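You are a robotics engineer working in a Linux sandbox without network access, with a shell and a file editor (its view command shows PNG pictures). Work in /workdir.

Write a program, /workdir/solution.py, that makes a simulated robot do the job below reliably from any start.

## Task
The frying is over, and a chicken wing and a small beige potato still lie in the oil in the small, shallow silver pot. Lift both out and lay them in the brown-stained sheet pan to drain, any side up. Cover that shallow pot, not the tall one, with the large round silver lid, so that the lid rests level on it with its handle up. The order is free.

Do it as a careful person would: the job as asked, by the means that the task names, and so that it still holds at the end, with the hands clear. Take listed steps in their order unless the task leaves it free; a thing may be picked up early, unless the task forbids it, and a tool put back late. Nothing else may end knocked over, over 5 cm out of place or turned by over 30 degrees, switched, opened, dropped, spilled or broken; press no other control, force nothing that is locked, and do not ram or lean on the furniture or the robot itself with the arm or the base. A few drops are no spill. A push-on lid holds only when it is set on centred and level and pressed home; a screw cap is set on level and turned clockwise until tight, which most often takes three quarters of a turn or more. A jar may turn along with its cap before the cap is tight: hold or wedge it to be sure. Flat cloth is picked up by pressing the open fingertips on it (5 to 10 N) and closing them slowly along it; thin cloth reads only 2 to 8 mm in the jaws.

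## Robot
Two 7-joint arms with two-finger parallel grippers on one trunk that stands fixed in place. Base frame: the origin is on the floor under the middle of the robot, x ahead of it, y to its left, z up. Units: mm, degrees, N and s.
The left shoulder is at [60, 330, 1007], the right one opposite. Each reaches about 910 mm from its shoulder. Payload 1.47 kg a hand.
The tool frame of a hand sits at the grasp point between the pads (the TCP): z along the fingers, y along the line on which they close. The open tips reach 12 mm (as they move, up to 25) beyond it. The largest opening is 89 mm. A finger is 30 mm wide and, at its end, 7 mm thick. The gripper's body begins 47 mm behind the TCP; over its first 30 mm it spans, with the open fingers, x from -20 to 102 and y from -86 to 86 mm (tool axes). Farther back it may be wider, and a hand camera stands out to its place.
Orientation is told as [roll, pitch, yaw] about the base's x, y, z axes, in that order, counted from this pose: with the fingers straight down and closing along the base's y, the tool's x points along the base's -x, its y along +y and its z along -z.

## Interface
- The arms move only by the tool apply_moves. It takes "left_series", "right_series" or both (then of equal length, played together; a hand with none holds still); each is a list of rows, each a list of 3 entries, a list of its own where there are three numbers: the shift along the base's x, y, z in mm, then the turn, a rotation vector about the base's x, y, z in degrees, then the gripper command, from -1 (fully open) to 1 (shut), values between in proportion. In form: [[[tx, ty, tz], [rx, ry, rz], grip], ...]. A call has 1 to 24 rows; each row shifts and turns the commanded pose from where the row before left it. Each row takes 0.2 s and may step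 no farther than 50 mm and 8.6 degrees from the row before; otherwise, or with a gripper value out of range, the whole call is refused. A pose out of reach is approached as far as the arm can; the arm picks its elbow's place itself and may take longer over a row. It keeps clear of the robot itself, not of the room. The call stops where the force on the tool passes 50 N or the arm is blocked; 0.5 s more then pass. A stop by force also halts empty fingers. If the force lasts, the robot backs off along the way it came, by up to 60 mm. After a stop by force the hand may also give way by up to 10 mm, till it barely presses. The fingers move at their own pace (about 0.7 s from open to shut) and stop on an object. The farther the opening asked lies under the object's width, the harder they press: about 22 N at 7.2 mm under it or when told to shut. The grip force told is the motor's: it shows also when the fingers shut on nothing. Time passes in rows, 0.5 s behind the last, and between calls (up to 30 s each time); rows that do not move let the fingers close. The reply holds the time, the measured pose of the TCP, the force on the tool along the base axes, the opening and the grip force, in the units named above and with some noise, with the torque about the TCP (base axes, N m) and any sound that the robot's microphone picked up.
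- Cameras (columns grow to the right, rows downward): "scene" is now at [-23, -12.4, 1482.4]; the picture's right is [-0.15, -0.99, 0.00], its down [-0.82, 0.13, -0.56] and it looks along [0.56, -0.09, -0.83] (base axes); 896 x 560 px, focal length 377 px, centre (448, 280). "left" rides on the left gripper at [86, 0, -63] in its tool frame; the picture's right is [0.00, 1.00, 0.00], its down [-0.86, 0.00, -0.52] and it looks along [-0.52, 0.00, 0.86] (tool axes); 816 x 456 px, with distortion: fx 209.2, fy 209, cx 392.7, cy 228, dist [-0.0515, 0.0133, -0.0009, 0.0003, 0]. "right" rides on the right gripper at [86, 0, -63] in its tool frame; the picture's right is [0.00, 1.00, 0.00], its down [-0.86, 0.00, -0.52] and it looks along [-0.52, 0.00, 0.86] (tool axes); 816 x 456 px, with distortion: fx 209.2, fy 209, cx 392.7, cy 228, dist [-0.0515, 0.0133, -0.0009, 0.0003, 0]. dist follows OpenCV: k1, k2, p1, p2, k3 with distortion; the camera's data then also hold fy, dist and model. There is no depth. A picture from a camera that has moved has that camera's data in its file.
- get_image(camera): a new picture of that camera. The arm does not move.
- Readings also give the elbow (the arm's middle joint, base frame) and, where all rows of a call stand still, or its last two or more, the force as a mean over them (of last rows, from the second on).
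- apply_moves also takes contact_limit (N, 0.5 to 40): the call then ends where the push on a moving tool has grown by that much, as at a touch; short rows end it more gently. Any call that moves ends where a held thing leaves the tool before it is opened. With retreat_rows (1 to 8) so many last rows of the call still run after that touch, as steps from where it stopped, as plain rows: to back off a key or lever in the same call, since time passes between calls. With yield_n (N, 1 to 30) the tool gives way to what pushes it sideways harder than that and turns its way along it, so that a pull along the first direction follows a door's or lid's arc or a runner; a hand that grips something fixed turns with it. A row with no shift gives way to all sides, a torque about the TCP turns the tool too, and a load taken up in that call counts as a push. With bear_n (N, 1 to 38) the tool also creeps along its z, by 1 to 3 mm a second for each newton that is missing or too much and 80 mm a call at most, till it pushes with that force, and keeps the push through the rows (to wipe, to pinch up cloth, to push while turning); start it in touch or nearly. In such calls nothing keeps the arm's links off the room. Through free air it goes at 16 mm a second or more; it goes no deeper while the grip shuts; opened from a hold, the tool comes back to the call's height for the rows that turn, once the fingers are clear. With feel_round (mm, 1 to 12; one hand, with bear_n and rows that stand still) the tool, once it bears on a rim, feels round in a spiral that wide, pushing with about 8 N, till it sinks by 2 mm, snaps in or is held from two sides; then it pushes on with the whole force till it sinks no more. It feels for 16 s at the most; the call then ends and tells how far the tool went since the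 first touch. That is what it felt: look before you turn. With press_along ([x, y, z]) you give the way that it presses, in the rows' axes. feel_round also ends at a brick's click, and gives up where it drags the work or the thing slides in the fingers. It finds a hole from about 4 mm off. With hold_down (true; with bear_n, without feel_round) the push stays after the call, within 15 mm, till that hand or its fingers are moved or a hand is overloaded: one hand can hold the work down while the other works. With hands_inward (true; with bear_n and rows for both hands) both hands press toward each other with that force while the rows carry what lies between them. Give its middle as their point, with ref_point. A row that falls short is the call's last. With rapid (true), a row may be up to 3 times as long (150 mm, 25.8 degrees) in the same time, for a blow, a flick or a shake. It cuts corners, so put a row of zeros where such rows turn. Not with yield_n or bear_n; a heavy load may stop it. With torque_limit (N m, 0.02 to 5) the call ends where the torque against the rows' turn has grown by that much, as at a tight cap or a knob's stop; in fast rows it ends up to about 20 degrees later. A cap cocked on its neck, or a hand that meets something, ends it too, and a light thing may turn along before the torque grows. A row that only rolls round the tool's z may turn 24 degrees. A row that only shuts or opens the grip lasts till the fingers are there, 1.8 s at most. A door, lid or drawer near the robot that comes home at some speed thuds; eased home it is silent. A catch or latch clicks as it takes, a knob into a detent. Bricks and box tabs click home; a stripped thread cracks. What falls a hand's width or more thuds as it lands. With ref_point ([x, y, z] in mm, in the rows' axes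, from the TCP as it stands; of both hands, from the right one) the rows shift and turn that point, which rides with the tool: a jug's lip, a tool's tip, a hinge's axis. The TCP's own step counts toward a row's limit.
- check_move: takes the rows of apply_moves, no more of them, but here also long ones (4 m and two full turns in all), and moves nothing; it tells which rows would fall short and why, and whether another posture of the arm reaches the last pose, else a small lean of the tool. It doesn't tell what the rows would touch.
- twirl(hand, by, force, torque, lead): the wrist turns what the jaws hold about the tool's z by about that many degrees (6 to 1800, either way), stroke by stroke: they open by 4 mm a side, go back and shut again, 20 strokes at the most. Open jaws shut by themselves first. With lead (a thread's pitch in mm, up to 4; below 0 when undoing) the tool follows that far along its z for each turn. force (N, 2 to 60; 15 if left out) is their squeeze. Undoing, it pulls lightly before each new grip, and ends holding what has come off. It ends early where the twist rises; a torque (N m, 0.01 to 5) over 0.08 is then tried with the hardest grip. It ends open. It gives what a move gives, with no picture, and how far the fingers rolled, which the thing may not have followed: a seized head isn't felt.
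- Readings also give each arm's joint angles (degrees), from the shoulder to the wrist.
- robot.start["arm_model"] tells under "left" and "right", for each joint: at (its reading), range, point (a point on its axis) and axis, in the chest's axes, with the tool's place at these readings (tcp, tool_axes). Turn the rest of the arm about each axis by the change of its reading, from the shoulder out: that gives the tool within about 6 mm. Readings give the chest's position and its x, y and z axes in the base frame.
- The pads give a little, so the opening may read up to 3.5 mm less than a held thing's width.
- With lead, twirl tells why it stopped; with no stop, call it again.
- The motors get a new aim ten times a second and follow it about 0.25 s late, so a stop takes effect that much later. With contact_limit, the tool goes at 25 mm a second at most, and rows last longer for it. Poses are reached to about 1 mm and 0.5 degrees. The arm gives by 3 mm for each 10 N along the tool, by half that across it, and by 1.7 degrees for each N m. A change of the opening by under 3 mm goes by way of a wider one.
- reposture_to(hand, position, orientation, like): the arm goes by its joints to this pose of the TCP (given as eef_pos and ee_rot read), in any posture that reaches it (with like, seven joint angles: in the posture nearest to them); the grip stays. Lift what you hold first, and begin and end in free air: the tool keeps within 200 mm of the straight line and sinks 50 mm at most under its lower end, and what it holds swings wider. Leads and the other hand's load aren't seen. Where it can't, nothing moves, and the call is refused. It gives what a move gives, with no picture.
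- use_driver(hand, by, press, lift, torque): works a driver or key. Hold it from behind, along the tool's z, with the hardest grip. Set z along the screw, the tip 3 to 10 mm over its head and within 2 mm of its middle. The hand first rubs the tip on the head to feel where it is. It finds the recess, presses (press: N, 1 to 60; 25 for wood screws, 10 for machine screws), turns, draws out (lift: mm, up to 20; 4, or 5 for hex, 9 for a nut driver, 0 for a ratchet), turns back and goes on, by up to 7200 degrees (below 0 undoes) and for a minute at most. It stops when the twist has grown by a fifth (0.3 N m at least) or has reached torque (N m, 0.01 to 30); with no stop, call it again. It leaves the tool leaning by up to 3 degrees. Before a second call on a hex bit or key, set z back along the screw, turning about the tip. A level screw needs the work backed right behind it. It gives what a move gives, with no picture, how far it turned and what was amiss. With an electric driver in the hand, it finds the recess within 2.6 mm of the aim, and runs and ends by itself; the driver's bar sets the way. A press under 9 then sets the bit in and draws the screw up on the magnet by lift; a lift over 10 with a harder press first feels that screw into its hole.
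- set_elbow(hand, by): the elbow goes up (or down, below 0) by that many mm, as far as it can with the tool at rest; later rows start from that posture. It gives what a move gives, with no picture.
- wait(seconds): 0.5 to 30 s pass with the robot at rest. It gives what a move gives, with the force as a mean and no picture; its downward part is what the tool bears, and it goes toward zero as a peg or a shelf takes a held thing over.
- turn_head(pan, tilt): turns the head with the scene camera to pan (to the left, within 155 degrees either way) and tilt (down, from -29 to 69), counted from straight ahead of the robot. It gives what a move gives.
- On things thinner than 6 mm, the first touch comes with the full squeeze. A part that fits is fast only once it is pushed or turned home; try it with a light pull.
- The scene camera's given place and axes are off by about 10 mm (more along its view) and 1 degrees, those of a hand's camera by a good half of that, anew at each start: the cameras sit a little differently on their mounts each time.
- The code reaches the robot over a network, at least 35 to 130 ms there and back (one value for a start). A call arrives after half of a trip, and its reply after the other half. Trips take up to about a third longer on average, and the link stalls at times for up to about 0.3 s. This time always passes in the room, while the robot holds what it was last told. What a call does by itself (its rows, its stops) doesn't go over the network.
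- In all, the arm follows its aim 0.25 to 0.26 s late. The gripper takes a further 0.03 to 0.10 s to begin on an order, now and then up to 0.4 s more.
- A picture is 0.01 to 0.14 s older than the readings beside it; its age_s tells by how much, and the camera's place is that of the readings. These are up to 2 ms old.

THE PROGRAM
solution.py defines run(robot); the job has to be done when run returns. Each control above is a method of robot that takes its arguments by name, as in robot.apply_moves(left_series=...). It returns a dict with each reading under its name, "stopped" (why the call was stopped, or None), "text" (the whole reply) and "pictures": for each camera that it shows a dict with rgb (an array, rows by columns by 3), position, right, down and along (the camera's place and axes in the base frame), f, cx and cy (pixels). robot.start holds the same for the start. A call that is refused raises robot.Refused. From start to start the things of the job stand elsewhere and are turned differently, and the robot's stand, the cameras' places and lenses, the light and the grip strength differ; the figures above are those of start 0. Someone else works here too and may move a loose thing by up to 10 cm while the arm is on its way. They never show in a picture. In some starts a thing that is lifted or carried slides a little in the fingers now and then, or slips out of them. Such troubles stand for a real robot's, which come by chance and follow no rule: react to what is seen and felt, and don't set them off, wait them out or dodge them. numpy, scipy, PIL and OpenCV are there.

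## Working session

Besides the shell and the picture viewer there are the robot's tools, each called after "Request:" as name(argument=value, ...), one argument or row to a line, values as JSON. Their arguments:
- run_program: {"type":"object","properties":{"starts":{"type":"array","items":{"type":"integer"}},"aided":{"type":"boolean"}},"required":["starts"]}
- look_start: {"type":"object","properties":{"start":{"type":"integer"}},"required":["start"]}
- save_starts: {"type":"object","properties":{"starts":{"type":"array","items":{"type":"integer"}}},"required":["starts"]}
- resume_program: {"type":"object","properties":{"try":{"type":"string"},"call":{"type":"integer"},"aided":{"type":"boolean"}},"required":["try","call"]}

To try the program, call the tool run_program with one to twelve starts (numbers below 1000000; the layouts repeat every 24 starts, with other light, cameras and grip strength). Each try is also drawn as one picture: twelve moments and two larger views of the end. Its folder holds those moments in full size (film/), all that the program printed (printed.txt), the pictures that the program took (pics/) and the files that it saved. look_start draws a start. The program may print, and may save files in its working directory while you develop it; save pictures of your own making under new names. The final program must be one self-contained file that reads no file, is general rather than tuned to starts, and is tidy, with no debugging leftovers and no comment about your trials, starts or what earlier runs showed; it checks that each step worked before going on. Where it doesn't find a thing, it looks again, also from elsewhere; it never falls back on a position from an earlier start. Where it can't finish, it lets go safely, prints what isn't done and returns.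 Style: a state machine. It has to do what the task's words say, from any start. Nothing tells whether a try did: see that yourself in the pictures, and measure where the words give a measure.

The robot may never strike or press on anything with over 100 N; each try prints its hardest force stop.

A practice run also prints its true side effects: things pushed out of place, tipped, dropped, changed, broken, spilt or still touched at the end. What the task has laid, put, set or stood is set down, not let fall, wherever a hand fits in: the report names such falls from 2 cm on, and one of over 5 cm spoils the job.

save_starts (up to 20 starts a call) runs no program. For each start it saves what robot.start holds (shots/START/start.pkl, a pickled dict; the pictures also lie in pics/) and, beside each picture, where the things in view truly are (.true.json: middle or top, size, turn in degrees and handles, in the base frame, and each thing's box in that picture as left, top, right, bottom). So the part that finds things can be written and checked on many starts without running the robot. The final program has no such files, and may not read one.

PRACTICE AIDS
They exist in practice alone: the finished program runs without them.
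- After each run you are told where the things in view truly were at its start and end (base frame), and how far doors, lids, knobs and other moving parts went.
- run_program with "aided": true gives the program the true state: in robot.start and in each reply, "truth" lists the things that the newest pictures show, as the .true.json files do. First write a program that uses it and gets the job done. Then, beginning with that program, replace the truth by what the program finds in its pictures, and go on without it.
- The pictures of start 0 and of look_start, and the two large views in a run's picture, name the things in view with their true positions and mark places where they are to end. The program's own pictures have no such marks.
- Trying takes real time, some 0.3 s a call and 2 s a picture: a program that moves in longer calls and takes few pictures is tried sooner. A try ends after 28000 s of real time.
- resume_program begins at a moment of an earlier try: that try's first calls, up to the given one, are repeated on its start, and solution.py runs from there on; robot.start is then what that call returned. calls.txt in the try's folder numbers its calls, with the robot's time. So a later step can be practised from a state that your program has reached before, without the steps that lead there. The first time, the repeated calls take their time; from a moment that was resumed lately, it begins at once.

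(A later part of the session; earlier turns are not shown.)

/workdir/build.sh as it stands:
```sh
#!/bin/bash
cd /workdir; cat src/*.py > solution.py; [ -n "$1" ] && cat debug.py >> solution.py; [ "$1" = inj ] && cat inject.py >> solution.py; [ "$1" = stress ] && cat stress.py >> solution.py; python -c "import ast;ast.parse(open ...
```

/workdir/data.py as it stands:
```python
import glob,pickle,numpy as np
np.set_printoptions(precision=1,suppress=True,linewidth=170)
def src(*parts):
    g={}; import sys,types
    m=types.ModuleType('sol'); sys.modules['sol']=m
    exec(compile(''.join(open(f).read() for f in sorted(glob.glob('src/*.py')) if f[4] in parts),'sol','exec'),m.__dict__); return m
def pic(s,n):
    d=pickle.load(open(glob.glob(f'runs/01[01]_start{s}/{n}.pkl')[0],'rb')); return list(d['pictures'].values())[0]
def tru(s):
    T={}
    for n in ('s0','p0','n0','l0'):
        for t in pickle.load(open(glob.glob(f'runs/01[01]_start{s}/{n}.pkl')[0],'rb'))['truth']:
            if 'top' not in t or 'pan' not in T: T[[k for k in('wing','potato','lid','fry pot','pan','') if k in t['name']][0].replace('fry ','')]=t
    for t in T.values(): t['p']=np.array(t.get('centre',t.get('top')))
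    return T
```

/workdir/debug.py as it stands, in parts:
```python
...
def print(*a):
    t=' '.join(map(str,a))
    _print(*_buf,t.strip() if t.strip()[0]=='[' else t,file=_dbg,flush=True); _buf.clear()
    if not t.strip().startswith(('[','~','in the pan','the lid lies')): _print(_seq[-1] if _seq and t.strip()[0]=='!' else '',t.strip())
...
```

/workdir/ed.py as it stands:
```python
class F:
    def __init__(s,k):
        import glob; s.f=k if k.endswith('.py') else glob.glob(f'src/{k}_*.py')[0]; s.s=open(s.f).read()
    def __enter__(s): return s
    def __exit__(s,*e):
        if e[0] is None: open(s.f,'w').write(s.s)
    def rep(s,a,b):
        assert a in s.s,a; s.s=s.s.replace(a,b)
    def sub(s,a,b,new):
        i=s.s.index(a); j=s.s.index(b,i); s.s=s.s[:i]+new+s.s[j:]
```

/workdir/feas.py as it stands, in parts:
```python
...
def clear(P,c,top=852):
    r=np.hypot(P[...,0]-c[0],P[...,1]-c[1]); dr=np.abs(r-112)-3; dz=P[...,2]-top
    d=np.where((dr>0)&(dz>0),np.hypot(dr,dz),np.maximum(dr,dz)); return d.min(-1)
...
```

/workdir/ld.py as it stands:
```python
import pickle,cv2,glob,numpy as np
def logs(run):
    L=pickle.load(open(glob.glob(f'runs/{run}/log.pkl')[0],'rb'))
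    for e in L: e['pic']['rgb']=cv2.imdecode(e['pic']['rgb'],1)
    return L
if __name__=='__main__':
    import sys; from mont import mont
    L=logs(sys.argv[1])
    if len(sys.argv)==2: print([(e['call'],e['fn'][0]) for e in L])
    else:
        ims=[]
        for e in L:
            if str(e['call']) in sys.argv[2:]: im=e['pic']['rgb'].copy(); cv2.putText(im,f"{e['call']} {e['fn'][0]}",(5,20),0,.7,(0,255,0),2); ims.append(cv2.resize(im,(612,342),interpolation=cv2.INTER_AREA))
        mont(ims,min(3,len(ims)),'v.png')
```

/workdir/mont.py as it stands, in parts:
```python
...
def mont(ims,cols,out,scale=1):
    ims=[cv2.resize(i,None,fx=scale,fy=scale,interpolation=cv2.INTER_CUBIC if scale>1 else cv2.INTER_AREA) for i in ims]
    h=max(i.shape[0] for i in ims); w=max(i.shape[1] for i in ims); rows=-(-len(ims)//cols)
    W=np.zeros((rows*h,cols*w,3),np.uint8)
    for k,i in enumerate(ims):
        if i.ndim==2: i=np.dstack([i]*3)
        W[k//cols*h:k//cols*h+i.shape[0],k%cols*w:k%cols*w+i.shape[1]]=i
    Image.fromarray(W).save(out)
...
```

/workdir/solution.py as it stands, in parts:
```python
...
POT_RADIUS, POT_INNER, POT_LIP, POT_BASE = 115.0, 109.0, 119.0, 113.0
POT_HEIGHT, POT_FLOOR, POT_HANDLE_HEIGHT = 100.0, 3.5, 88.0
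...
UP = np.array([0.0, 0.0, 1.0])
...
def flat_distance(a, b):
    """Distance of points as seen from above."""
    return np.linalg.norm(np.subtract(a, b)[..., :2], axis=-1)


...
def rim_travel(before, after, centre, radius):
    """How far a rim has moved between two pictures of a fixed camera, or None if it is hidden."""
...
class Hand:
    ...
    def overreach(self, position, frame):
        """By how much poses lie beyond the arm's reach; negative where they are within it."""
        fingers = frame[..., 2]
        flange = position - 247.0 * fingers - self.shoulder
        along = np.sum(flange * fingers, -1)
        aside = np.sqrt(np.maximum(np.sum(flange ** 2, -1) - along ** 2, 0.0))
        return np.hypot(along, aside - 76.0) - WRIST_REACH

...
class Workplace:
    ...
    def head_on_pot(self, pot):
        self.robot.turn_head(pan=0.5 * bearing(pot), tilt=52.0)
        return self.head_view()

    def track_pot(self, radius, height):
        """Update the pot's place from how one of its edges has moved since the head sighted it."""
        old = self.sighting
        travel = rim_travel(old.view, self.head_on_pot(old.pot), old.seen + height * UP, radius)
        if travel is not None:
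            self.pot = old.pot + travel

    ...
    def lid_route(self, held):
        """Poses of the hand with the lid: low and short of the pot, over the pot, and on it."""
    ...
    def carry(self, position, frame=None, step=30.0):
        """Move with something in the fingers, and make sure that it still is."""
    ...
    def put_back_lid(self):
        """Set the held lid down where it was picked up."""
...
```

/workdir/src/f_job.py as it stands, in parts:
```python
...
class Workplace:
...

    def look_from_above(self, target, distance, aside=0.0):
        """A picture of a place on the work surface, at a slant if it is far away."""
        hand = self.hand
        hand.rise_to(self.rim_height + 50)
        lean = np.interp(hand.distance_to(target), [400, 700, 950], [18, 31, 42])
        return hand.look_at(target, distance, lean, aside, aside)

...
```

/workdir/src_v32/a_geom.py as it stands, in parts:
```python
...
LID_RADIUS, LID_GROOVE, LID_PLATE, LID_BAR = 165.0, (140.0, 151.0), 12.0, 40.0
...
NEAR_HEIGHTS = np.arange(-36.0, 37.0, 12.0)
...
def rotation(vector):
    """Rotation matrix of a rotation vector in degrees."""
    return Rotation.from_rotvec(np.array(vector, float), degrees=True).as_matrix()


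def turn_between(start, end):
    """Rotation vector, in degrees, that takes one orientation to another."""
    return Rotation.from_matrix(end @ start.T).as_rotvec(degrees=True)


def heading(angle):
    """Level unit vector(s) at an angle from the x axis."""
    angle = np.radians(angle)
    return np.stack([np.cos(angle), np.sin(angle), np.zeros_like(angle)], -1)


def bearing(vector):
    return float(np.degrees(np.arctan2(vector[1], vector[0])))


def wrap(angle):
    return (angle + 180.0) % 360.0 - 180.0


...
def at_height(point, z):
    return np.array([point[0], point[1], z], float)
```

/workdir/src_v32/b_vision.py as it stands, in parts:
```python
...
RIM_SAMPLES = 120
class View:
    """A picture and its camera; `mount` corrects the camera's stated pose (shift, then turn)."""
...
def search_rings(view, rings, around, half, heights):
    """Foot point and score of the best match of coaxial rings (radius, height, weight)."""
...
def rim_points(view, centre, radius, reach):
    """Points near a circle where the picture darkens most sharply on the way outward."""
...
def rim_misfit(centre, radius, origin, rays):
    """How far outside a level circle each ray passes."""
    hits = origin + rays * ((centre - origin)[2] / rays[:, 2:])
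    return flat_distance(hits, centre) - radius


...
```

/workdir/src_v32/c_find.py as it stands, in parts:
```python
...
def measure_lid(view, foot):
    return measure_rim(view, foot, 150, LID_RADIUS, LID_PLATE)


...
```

View /workdir/v.png

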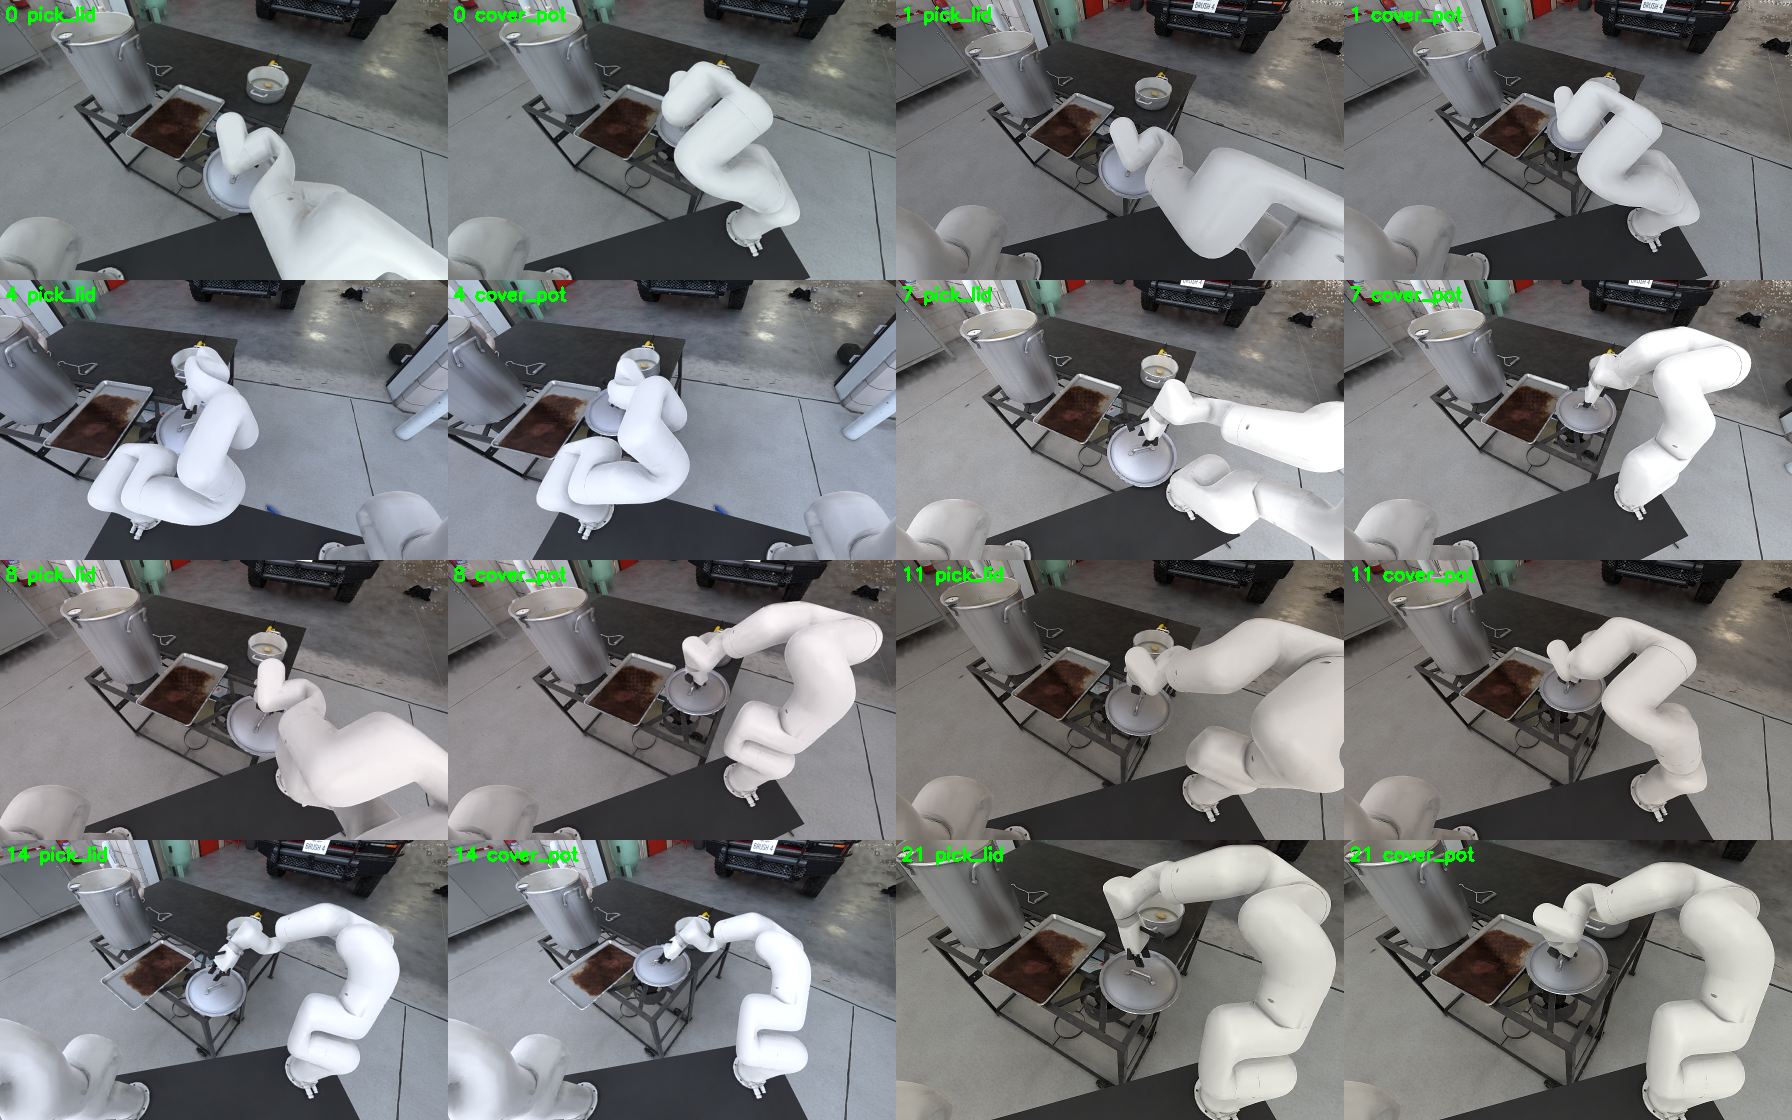

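```bash
cd /workdir && cat > e1.py <<'EOF'
from ed import F
with F('f') as f:
    f.rep('''            self.carry(*self.lid_route(self.held)[0], step=22)
            self.track_pot(POT_LIP, POT_HEIGHT)
        _, over_pot, (position, frame) = self.lid_route(self.held)
        if hand.overreach(position, frame) > 3:
            self.put_back_lid()
            return "inspect_pot"
''','''            self.carry(*short, step=22)
''')
    f.rep('''        """Carry the lid low to short of the pot, look again, then raise it and set it on."""
        hand = self.hand
''','''        """Carry the lid low to short of the pot, then raise it and set it on."""
        hand = self.hand
        short, over_pot, (position, _) = self.lid_route(self.held)
''')
    f.rep('''            return "pick_lid"
        self.track_pot(POT_LIP, POT_HEIGHT)
''','''            return "pick_lid"
        if not self.lid_is_near_pot and self.track_pot(POT_LIP, POT_HEIGHT) > 8:
            return "inspect_pot"
''')
    f.rep('''        """Update the pot's place from how one of its edges has moved since the head sighted it."""
        old = self.sighting
        travel = rim_travel(old.view, self.head_on_pot(old.pot), old.seen + height * UP, radius)
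        if travel is not None:
            self.pot = old.pot + travel
''','''        """Update the pot's place from one of its edges; returns how far it went since the head sighted it."""
        old = self.sighting
        travel = rim_travel(old.view, self.head_on_pot(old.pot), old.seen + height * UP, radius)
        if travel is not None:
            self.pot = old.pot + travel
        return flat_distance(self.pot, old.pot)
''')
with F('b') as f:
    f.rep('score[index] > 0.35','score[index] > 0.45')
EOF
PYTHONPATH=. python e1.py && ./build.sh dev; cat lidtest.py >> solution.py; cat >> solution.py <<'EOF'
_k=lambda x,y:tuple(np.round(np.array([x,y])/4).astype(int))
DROPS={_k(316,-210):[345],_k(375,-155):[300],_k(442,305):[260],_k(292,-249):[230],_k(327,-327):[200],_k(484,-232):[170],_k(281,-224):[140],_k(448,309):[200]}
EOF
```

```text
1567 solution.py
```

Request:
run_program(
  starts=[0,1,4,7,8,11,13,18],
  aided=true,
)

```text
start 0: the program ran to its end; ended at 162 s after 108 calls; force stops 0; side effects: none; picture: runs/034_start0/film.png
truly, at the start (base frame, mm): chicken wing middle [773.0, -508.0, 772.0], turned -135.0 degrees; stained sheet pan top [718.0, 0.0, 755.0], turned -135.0 degrees; new potato middle [838.0, -575.0, 771.0], turned -135.0 degrees; pot lid middle [316.0, -210.0, 775.0], turned -64.0 degrees; shallow fry pot middle [806.0, -537.0, 802.0], turned -45.0 degrees
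truly, at the end (base frame, mm): stained sheet pan top [718.0, 0.0, 755.0], turned -135.0 degrees; new potato middle [838.0, -575.0, 771.0], turned -135.0 degrees; pot lid middle [808.0, -539.0, 875.0], turned -16.0 degrees; shallow fry pot middle [806.0, -537.0, 802.0], turned -45.0 degrees
truly, parts that move: yellow lighter trigger slides from 0 (shut) to 9 (open) mm: -0 at the start, -0 to -0 on the way, -0 at the end
cover_pot ! stop 39 stopped in row 9 (right hand): the held thing left the tool; the commanded pose is now the measured one
 cover_pot: the move was stopped: stopped in row 9 (right hand): the held thing left the tool; the commanded pose is now the measured one
 check_lid: the lid is not on the pot
 cover_pot: (injected slip)
 check_lid: the lid is not on the pot
 not done: the potato is not in the pan; the wing is not in the pan
 C r s PL CV REC cl PL CV REC cl PL CV cl c

start 1: the program ran to its end; ended at 152 s after 125 calls; force stops 0; side effects: none; picture: runs/034_start1/film.png
truly, at the start (base frame, mm): stained sheet pan top [754.0, 106.0, 755.0], turned -135.0 degrees; new potato middle [873.0, -469.0, 771.0], turned -135.0 degrees; pot lid middle [375.0, -155.0, 775.0], turned -37.0 degrees; shallow fry pot middle [842.0, -431.0, 802.0], turned -45.0 degrees
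truly, at the end (base frame, mm): chicken wing middle [808.0, -402.0, 772.0], turned -135.0 degrees; stained sheet pan top [754.0, 107.0, 755.0], turned -135.0 degrees; new potato middle [874.0, -469.0, 771.0], turned -135.0 degrees; pot lid middle [615.0, -216.0, 815.0], turned -44.0 degrees; shallow fry pot middle [842.0, -431.0, 802.0], turned -45.0 degrees
truly, parts that move: yellow lighter trigger slides from 0 (shut) to 9 (open) mm: -0 at the start, -0 to -0 on the way, -0 at the end
 cover_pot: (injected slip)
 check_lid: the lid is not on the pot
 pick_lid: the lid cannot be measured
 check_lid: the lid is not on the pot
 pick_lid: the lid cannot be measured
 check_lid: the lid is not on the pot
 pick_lid: the lid cannot be measured
 check_lid: the lid is not on the pot
 pick_lid: the lid cannot be measured
 check_lid: the lid is not on the pot
 pick_lid: the lid cannot be measured
 not done: the potato is not in the pan; the wing is not in the pan; the pot is not covered
 C r s PL CV REC cl PL REC cl PL REC cl PL REC cl PL REC cl PL

start 4: the program ran to its end; ended at 492 s after 330 calls; force stops 0; side effects: none; picture: runs/034_start4/film.png
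truly, at the start (base frame, mm): stained sheet pan top [408.0, 758.0, 755.0], turned -90.0 degrees; new potato middle [899.0, 436.0, 771.0], turned -90.0 degrees; pot lid middle [442.0, 305.0, 775.0], turned -56.0 degrees; shallow fry pot middle [850.0, 440.0, 802.0], turned 0.0 degrees; stained sheet pan middle [408.0, 758.0, 765.0], turned -89.0 degrees
truly, at the end (base frame, mm): chicken wing middle [806.0, 437.0, 772.0], turned -90.0 degrees; stained sheet pan top [408.0, 758.0, 755.0], turned -90.0 degrees; new potato middle [899.0, 436.0, 771.0], turned -90.0 degrees; pot lid middle [573.0, 432.0, 825.0], turned -121.0 degrees; shallow fry pot middle [850.0, 440.0, 802.0], turned 0.0 degrees
truly, parts that move: yellow lighter trigger slides from 0 (shut) to 9 (open) mm: -0 at the start, -0 to -0 on the way, -0 at the end
 cover_pot: (injected slip)
 check_lid: the lid is not on the pot
 pick_lid: the lid cannot be measured
 check_lid: the lid is not on the pot
 pick_lid: the lid cannot be measured
 check_lid: the lid is not on the pot
 pick_lid: the lid cannot be measured
 check_lid: the lid is not on the pot
 pick_lid: the lid cannot be measured
 check_lid: the lid is not on the pot
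 pick_lid: the lid cannot be measured
 not done: the potato is not in the pan; the wing is not in the pan; the pot is not covered
 C r s PL CV REC cl PL REC cl PL REC cl PL REC cl PL REC cl PL

start 7: the program ran to its end; ended at 598 s after 391 calls; force stops 0; side effects: none; picture: runs/034_start7/film.png
truly, at the start (base frame, mm): stained sheet pan top [683.0, -35.0, 755.0], turned -135.0 degrees; new potato middle [803.0, -611.0, 771.0], turned -135.0 degrees; pot lid middle [292.0, -249.0, 775.0], turned 86.0 degrees; shallow fry pot middle [771.0, -573.0, 802.0], turned -45.0 degrees; stained sheet pan middle [683.0, -35.0, 765.0], turned -134.0 degrees
truly, at the end (base frame, mm): chicken wing middle [738.0, -544.0, 772.0], turned -135.0 degrees; stained sheet pan top [683.0, -35.0, 755.0], turned -135.0 degrees; new potato middle [803.0, -611.0, 771.0], turned -135.0 degrees; pot lid middle [608.0, -386.0, 830.0], turned 35.0 degrees; shallow fry pot middle [771.0, -573.0, 802.0], turned -45.0 degrees
truly, parts that move: yellow lighter trigger slides from 0 (shut) to 9 (open) mm: -0 at the start, -0 to -0 on the way, -0 at the end
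 cover_pot: (injected slip)
 check_lid: the lid is not on the pot
 pick_lid: the lid is not in sight
 check_lid: the lid is not on the pot
 pick_lid: the lid cannot be measured
 check_lid: the lid is not on the pot
 pick_lid: the lid is not in sight
 check_lid: the lid is not on the pot
 pick_lid: the lid is not in sight
 check_lid: the lid is not on the pot
 pick_lid: the lid cannot be measured
 check_lid: the lid is not on the pot
 pick_lid: the lid cannot be measured
 check_lid: the lid is not on the pot
 pick_lid: the lid cannot be measured
 check_lid: the lid is not on the pot
 pick_lid: the lid cannot be measured
 not done: the potato is not in the pan; the wing is not in the pan; the pot is not covered
 C r s PL CV REC cl PL REC cl PL REC cl PL REC cl PL REC cl PL REC cl PL REC cl PL REC cl PL

start 8: the program ran to its end; ended at 531 s after 365 calls; force stops 0; side effects: none; picture: runs/034_start8/film.png
truly, at the start (base frame, mm): chicken wing middle [738.0, -544.0, 772.0], turned -135.0 degrees; stained sheet pan top [683.0, -35.0, 755.0], turned -135.0 degrees; new potato middle [803.0, -610.0, 771.0], turned -135.0 degrees; pot lid middle [327.0, -327.0, 775.0], turned 126.0 degrees; shallow fry pot middle [771.0, -573.0, 802.0], turned -45.0 degrees
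truly, at the end (base frame, mm): chicken wing middle [738.0, -544.0, 772.0], turned -135.0 degrees; stained sheet pan top [683.0, -35.0, 755.0], turned -135.0 degrees; new potato middle [803.0, -610.0, 771.0], turned -135.0 degrees; pot lid middle [608.0, -392.0, 832.0], turned 141.0 degrees; shallow fry pot middle [771.0, -573.0, 802.0], turned -45.0 degrees
truly, parts that move: yellow lighter trigger slides from 0 (shut) to 9 (open) mm: -0 at the start, -0 to -0 on the way, -0 at the end
 cover_pot: (injected slip)
 check_lid: the lid is not on the pot
 pick_lid: the lid cannot be measured
 check_lid: the lid is not on the pot
 pick_lid: the lid is not in sight
 check_lid: the lid is not on the pot
 pick_lid: the lid cannot be measured
 check_lid: the lid is not on the pot
 pick_lid: the lid is not in sight
 check_lid: the lid is not on the pot
 pick_lid: the lid cannot be measured
 check_lid: the lid is not on the pot
 pick_lid: the lid cannot be measured
 check_lid: the lid is not on the pot
 pick_lid: the lid cannot be measured
 not done: the potato is not in the pan; the wing is not in the pan; the pot is not covered
 C r s PL CV REC cl PL REC cl PL REC cl PL REC cl PL REC cl PL REC cl PL REC cl PL

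start 11: the program ran to its end; ended at 253 s after 198 calls; force stops 0; side effects: none; picture: runs/034_start11/film.png
truly, at the start (base frame, mm): stained sheet pan top [754.0, 106.0, 755.0], turned -135.0 degrees; new potato middle [873.0, -469.0, 771.0], turned -135.0 degrees; pot lid middle [484.0, -232.0, 775.0], turned -34.0 degrees; shallow fry pot middle [842.0, -431.0, 802.0], turned -45.0 degrees
truly, at the end (base frame, mm): chicken wing middle [808.0, -402.0, 772.0], turned -135.0 degrees; stained sheet pan top [754.0, 106.0, 755.0], turned -135.0 degrees; new potato middle [873.0, -469.0, 771.0], turned -135.0 degrees; pot lid middle [652.0, -258.0, 829.0], turned -28.0 degrees; shallow fry pot middle [842.0, -431.0, 802.0], turned -45.0 degrees
truly, parts that move: yellow lighter trigger slides from 0 (shut) to 9 (open) mm: -0 at the start, -0 to -0 on the way, -0 at the end
 cover_pot: (injected slip)
 check_lid: the lid is not on the pot
 pick_lid: the lid is not in sight
 check_lid: the lid is not on the pot
 pick_lid: the lid is not in sight
 check_lid: the lid is not on the pot
 pick_lid: the lid cannot be measured
 check_lid: the lid is not on the pot
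 pick_lid: the lid cannot be measured
 check_lid: the lid is not on the pot
 pick_lid: the lid cannot be measured
 check_lid: the lid is not on the pot
 pick_lid: the lid cannot be measured
 check_lid: the lid is not on the pot
 pick_lid: the lid cannot be measured
 not done: the potato is not in the pan; the wing is not in the pan; the pot is not covered
 C r s PL CV REC cl PL REC cl PL REC cl PL REC cl PL REC cl PL REC cl PL REC cl PL

start 13: the program ran to its end; ended at 158 s after 125 calls; force stops 0; side effects: none; picture: runs/034_start13/film.png
truly, at the start (base frame, mm): stained sheet pan top [683.0, -35.0, 755.0], turned -135.0 degrees; new potato middle [803.0, -611.0, 771.0], turned -135.0 degrees; pot lid middle [281.0, -224.0, 775.0], turned 137.0 degrees; shallow fry pot middle [771.0, -573.0, 802.0], turned -45.0 degrees; stained sheet pan middle [683.0, -35.0, 765.0], turned -134.0 degrees
truly, at the end (base frame, mm): chicken wing middle [738.0, -544.0, 772.0], turned -135.0 degrees; stained sheet pan top [683.0, -35.0, 755.0], turned -135.0 degrees; new potato middle [803.0, -611.0, 771.0], turned -135.0 degrees; pot lid middle [596.0, -369.0, 826.0], turned 141.0 degrees; shallow fry pot middle [771.0, -573.0, 802.0], turned -45.0 degrees
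truly, parts that move: yellow lighter trigger slides from 0 (shut) to 9 (open) mm: -0 at the start, -0 to -0 on the way, -0 at the end
 cover_pot: (injected slip)
 check_lid: the lid is not on the pot
 pick_lid: the lid cannot be measured
 check_lid: the lid is not on the pot
 pick_lid: the lid cannot be measured
 check_lid: the lid is not on the pot
 pick_lid: the lid cannot be measured
 check_lid: the lid is not on the pot
 pick_lid: the lid cannot be measured
 check_lid: the lid is not on the pot
 pick_lid: the lid cannot be measured
 not done: the potato is not in the pan; the wing is not in the pan; the pot is not covered
 C r s PL CV REC cl PL REC cl PL REC cl PL REC cl PL REC cl PL

start 18: the program ran to its end; ended at 541 s after 351 calls; force stops 0; side effects: none; picture: runs/034_start18/film.png
truly, at the start (base frame, mm): stained sheet pan top [408.0, 758.0, 755.0], turned -90.0 degrees; new potato middle [899.0, 436.0, 771.0], turned -90.0 degrees; pot lid middle [448.0, 309.0, 775.0], turned 12.0 degrees; shallow fry pot middle [850.0, 440.0, 802.0], turned 0.0 degrees
truly, at the end (base frame, mm): stained sheet pan top [408.0, 758.0, 755.0], turned -90.0 degrees; new potato middle [899.0, 436.0, 771.0], turned -90.0 degrees; pot lid middle [612.0, 439.0, 833.0], turned 154.0 degrees; shallow fry pot middle [850.0, 440.0, 802.0], turned 0.0 degrees
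truly, parts that move: yellow lighter trigger slides from 0 (shut) to 9 (open) mm: -0 at the start, -0 to -0 on the way, -0 at the end
 pick_lid: the load has slipped out of the fingers
recover ! stop 49 stopped in row 3 (left hand): the held thing left the tool; the commanded pose is now the measured one
 check_lid: the lid is not on the pot
 cover_pot: (injected slip)
 check_lid: the lid is not on the pot
 pick_lid: the lid cannot be measured
 check_lid: the lid is not on the pot
 pick_lid: the lid cannot be measured
 check_lid: the lid is not on the pot
 pick_lid: the lid cannot be measured
 check_lid: the lid is not on the pot
 pick_lid: the lid cannot be measured
 check_lid: the lid is not on the pot
 pick_lid: the lid cannot be measured
 not done: the potato is not in the pan; the wing is not in the pan; the pot is not covered
 C r s PL REC cl PL CV REC cl PL REC cl PL REC cl PL REC cl PL REC cl PL
```

```bash
cd /workdir; for s in 0 1 4 7 8 11 13 18; do echo "$s: $(grep drop runs/034_start$s/stress.txt)"; done; cat > t23.py <<'EOF'
from ld import logs; from mont import mont; import cv2,sys
ims=[]
for s in sys.argv[2:]:
    L=logs(f'{sys.argv[1]}_start{s}'); i=max(k for k,e in enumerate(L) if e['fn'][0]=='c')
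    pick=[L[i+1]]+[e for e in L[i+1:] if e['cam']=='scene'][:1]+[e for e in L[i+1:] if e['fn'][0]=='locate_lid'][:1]
    for e in pick:
        im=cv2.resize(e['pic']['rgb'],(544,304),interpolation=cv2.INTER_AREA); cv2.putText(im,f"{s} {e['call']} {e['fn'][0]}",(5,20),0,.6,(0,255,0),2); ims.append(im)
mont(ims,3,'v.png')
EOF
python t23.py 034 1 4 8 18
```

```text
0: drop at 345 -> [576.0, -281.0, 787.0] d 344.0 tilt 6 pot moved 1.0
1: drop at 300 -> [615.0, -216.0, 815.0] d 314.0 tilt 16 pot moved 1.0
4: drop at 260 -> [573.0, 432.0, 825.0] d 277.0 tilt 20 pot moved 0.0
7: drop at 230 -> [608.0, -386.0, 830.0] d 248.0 tilt 23 pot moved 1.0
8: drop at 200 -> [608.0, -392.0, 832.0] d 243.0 tilt 24 pot moved 1.0
11: drop at 170 -> [652.0, -258.0, 829.0] d 256.0 tilt 22 pot moved 1.0
13: drop at 140 -> [596.0, -369.0, 826.0] d 268.0 tilt 21 pot moved 0.0
18: drop at 200 -> [612.0, 439.0, 833.0] d 238.0 tilt 24 pot moved 0.0
```

View /workdir/v.png

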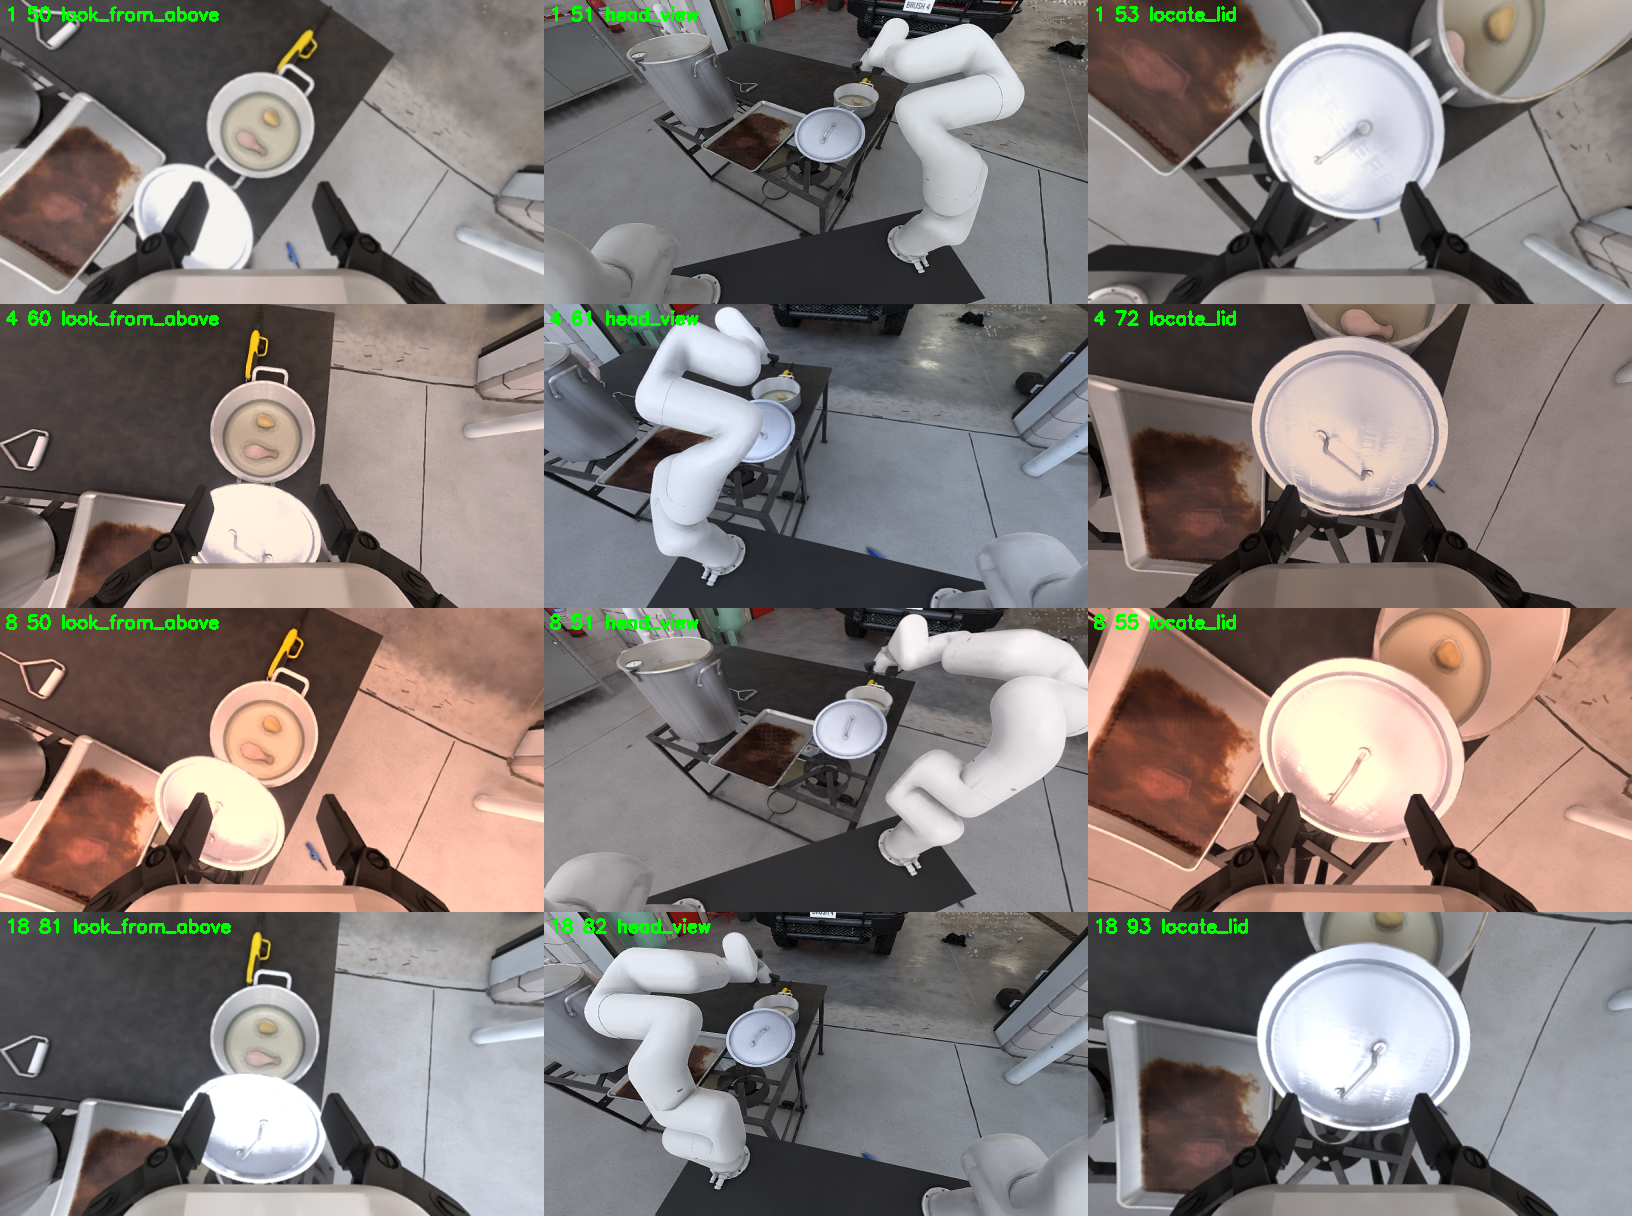

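```bash
cd /workdir && cat > e1.py <<'EOF'
from ed import F
with F('a') as f:
    f.rep('from collections import Counter\n','from collections import Counter\nfrom copy import copy\n')
with F('b') as f:
    f.rep('''    def project(self, points):''','''    def levelled(self, pivot, tilt):
        """The view with the world turned about a pivot, so that a thing with this tilt lies level."""
        view = copy(self)
        view.position, view.axes = pivot + (self.position - pivot) @ tilt, tilt.T @ self.axes
        return view

    def project(self, points):''')
    f.rep('''def calibrate_mount(''','''def fit_tilted_rim(view, centre, tilt, radius):
    """Middle and tilt of a rim of known radius, and the share of the rim that confirms them."""
    def misfit(x):
        turn = rotation([*x[3:], 0.0])
        return rim_misfit(x[:3] @ turn, radius, view.position @ turn, rays @ turn)

    for reach in (16, 10, 5):
        level = view.levelled(centre, tilt)
        rays = (rim_points(level, centre, radius, reach) - level.position) @ tilt.T
        if len(rays) < 20:
            return centre, tilt, 0.0
        fit = least_squares(misfit, [*centre, *turn_between(LEVEL, tilt)[:2]], loss="cauchy", f_scale=0.8)
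        centre, tilt = fit.x[:3], rotation([*fit.x[3:], 0.0])
    return centre, tilt, np.sum(np.abs(fit.fun) < 1.5) / RIM_SAMPLES


def calibrate_mount(''')
with F('a') as f:
    f.rep('UP = np.array([0.0, 0.0, 1.0])\n','UP = np.array([0.0, 0.0, 1.0])\nLEVEL = np.eye(3)\n')
with F('c') as f:
    f.rep('''def lid_bar_bearing(''','''def measure_leaning_lid(view, around, pot):
    """Foot point and tilt of a lid near a place that may lean on the pot, or None."""
    fits = []
    for slope in (0.0, 8.0, 16.0, 24.0, 32.0):
        tilt = rotation(-slope * heading(bearing(pot - around) + 90.0))
        pivot = at_height(around, pot[2] + LID_RADIUS * np.sin(np.radians(slope)))
        rough, _ = search_rings(view.levelled(pivot, tilt), LID_RINGS, pivot, 120, pivot[2] + NEAR_HEIGHTS[2:5])
        fits.append(fit_tilted_rim(view, pivot + tilt @ (rough + LID_PLATE * UP - pivot), tilt, LID_RADIUS))
    centre, tilt, share = max(fits, key=lambda fit: fit[2])
    return (centre - LID_PLATE * tilt[:, 2], tilt) if share > 0.5 else None


def lid_bar_bearing(''')
    f.rep('''    rings = [(LID_RADIUS, LID_PLATE, 1.0), (LID_GROOVE[0], LID_PLATE, 0.5), (LID_GROOVE[1], LID_PLATE, -0.5)]
    foot, score = search_rings(view, rings, around''','''    foot, score = search_rings(view, LID_RINGS, around''')
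    f.rep('''

def tint(''','''

LID_RINGS = [(LID_RADIUS, LID_PLATE, 1.0), (LID_GROOVE[0], LID_PLATE, 0.5), (LID_GROOVE[1], LID_PLATE, -0.5)]


def tint(''')
EOF
PYTHONPATH=. python e1.py && cat > t24.py <<'EOF'
from data import *; from ld import logs; import time
S=src('a','b','c','d','e','f')
ft=S.fit_tilted_rim; rec=[]
def g(*a): r=ft(*a); rec.append(r); return r
S.fit_tilted_rim=g
for r in sorted(glob.glob('runs/034_*'))+sorted(glob.glob('runs/033_*')):
    L=[e for e in logs(r[5:]) if e['fn'][0]=='locate_lid' or e['fn'][:2]==['look_from_above','check_lid'] and '033' in r]; seen=set()
    for e in L:
        T=e['T']['lid'][0]; k=tuple((np.r_[T,e['pic']['position']]/15).round())
        if k in seen or len(seen)>2: continue
        seen.add(k); v=S.View(e['pic'],e['mount']); rec.clear(); t=time.time()
        pot=e['pot']+(100*S.UP if T[2]>870 else 0)
        m=S.measure_leaning_lid(v,T+[20,-25,0],pot+[0.1,0,0]); t=time.time()-t
        c,tl,sh=max(rec,key=lambda f:f[2]); n=tl[:,2]
        lv=S.measure_lid(v,S.at_height(T,pot[2]))
        print(r[5:].replace('start',''),f'z{T[2]:.0f} tilt {np.degrees(np.arccos(n[2])):.1f} dir {S.wrap(S.bearing(-n)-S.bearing(pot-T)):.0f} sh {sh:.2f} err',c+10.5*n-T,'lvl',lv is not None,[f'{np.degrees(np.arccos(x[1][2,2])):.0f}/{x[2]:.2f}' for x in rec] if T[2]>780 and T[2]<870 else '')
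print(t)
EOF
python t24.py
```

```text
034_0 z775 tilt 0.5 dir 152 sh 0.98 err [-0.9 -0.5 -0.6] lvl True 
034_0 z775 tilt 0.4 dir 125 sh 0.99 err [-1.5 -0.5 -0.8] lvl True 
034_0 z787 tilt 5.8 dir 89 sh 0.96 err [-1.4  0.2 -0.5] lvl True ['6/0.96', '6/0.96', '6/0.96', '16/0.45', '27/0.21']
034_1 z775 tilt 1.2 dir 159 sh 0.99 err [ 1.5 -3.  -1. ] lvl True 
034_1 z815 tilt 15.1 dir -3 sh 0.91 err [ 1.9 -1.7 -0.6] lvl False ['6/0.56', '15/0.91', '15/0.91', '15/0.91', '26/0.36']
034_1 z815 tilt 15.1 dir -3 sh 0.90 err [ 1.7 -1.7 -0.4] lvl False ['6/0.55', '15/0.90', '15/0.90', '15/0.90', '27/0.33']
034_11 z775 tilt 0.4 dir -65 sh 0.98 err [-1.7  1.1  1.2] lvl True 
034_11 z829 tilt 21.5 dir -5 sh 0.93 err [0.2 0.9 0.6] lvl False ['8/0.46', '15/0.54', '22/0.93', '22/0.93', '25/0.54']
034_11 z829 tilt 21.5 dir -5 sh 0.89 err [0.3 0.8 0.5] lvl False ['7/0.45', '16/0.51', '22/0.89', '22/0.89', '22/0.89']
034_13 z775 tilt 0.3 dir -120 sh 0.91 err [0.4 0.7 0.7] lvl True 
034_13 z826 tilt 20.2 dir 2 sh 0.88 err [ 1.  -0.7 -0. ] lvl False ['20/0.87', '13/0.52', '20/0.88', '20/0.88', '28/0.47']
034_13 z826 tilt 15.8 dir -141 sh 0.94 err [ 57.6 -38.6 -31.2] lvl False ['16/0.94', '14/0.44', '20/0.81', '20/0.81', '24/0.62']
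034_18 z775 tilt 0.2 dir 22 sh 0.99 err [-0.4  0.   0.5] lvl True 
034_18 z833 tilt 23.8 dir -1 sh 0.89 err [0.5 0.2 1.7] lvl False ['8/0.39', '21/0.57', '19/0.52', '24/0.89', '29/0.51']
034_18 z833 tilt 23.7 dir -1 sh 0.89 err [ 0.5 -0.1  1.5] lvl False ['8/0.38', '20/0.53', '19/0.55', '24/0.89', '24/0.89']
034_4 z775 tilt 0.2 dir 30 sh 0.98 err [-1.  -0.7  0.9] lvl True 
034_4 z825 tilt 19.6 dir -3 sh 0.90 err [ 0.1 -0.   0.9] lvl False ['12/0.45', '15/0.50', '20/0.90', '20/0.90', '29/0.35']
034_4 z825 tilt 19.6 dir -3 sh 0.90 err [0.1 0.1 0.9] lvl False ['12/0.49', '15/0.53', '20/0.90', '20/0.90', '29/0.37']
034_7 z775 tilt 0.2 dir -147 sh 0.93 err [ 1.  -0.2 -0.9] lvl True 
034_7 z830 tilt 22.8 dir 2 sh 0.92 err [ 0.8  0.6 -0.4] lvl False ['12/0.47', '20/0.57', '23/0.92', '23/0.92', '29/0.51']
034_7 z830 tilt 22.7 dir 3 sh 0.93 err [ 0.7  0.4 -0.6] lvl False ['10/0.45', '19/0.50', '23/0.93', '23/0.93', '28/0.52']
034_8 z775 tilt 0.4 dir 171 sh 0.93 err [-0.  -0.1 -0.9] lvl True 
034_8 z832 tilt 23.1 dir 2 sh 0.88 err [-0.3  0.7 -0.7] lvl False ['13/0.44', '20/0.53', '23/0.88', '23/0.88', '30/0.35']
034_8 z832 tilt 23.1 dir 2 sh 0.95 err [-0.2 -0.  -1.4] lvl False ['5/0.44', '17/0.53', '23/0.95', '23/0.95', '29/0.57']
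033_0 z775 tilt 0.2 dir 119 sh 0.98 err [-0.8  0.1 -0.2] lvl True 
033_0 z875 tilt 0.4 dir -115 sh 0.99 err [-0.7  0.  -0.8] lvl True 
033_1 z775 tilt 1.0 dir 158 sh 0.98 err [ 1.7 -2.8 -1.1] lvl True 
033_1 z875 tilt 0.5 dir 168 sh 1.00 err [ 0.2 -0.  -0.1] lvl True 
033_11 z775 tilt 0.3 dir -75 sh 0.99 err [-1.3  1.2  1. ] lvl True 
033_11 z875 tilt 0.4 dir 88 sh 0.99 err [-1.1  0.3 -0.1] lvl True 
033_13 z775 tilt 0.2 dir -132 sh 0.89 err [0.4 1.  0.5] lvl True 
033_13 z875 tilt 0.4 dir 5 sh 1.00 err [-0.1  1.2 -1. ] lvl True 
033_14 z775 tilt 1.0 dir 118 sh 1.00 err [-0.6 -2.4 -0.4] lvl True 
033_14 z875 tilt 0.3 dir -34 sh 1.00 err [-0.4 -0.9 -0.7] lvl True 
033_18 z775 tilt 0.1 dir 34 sh 1.00 err [-0.9  0.   0.8] lvl True 
033_18 z875 tilt 0.3 dir -33 sh 0.99 err [-0.9  0.5  0.4] lvl True 
033_21 z775 tilt 0.9 dir 57 sh 0.97 err [-2.8 -1.9 -1.2] lvl True 
033_21 z875 tilt 0.5 dir -160 sh 1.00 err [-0.6 -0.5 -1. ] lvl True 
033_4 z775 tilt 0.4 dir 50 sh 0.97 err [-1.  -0.9  0.9] lvl True 
033_4 z875 tilt 0.4 dir -62 sh 1.00 err [-0.9 -0.2  0.2] lvl True 
033_7 z775 tilt 0.3 dir 176 sh 0.92 err [ 1.2 -0.2 -0.6] lvl True 
033_7 z875 tilt 0.3 dir 121 sh 1.00 err [-0.3  1.3 -1.8] lvl True 
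033_8 z775 tilt 0.3 dir 168 sh 0.90 err [ 0.  -0.1 -1.4] lvl True 
033_8 z875 tilt 0.4 dir -50 sh 1.00 err [-1.1  1.3 -2.4] lvl True 
0.560354471206665
```

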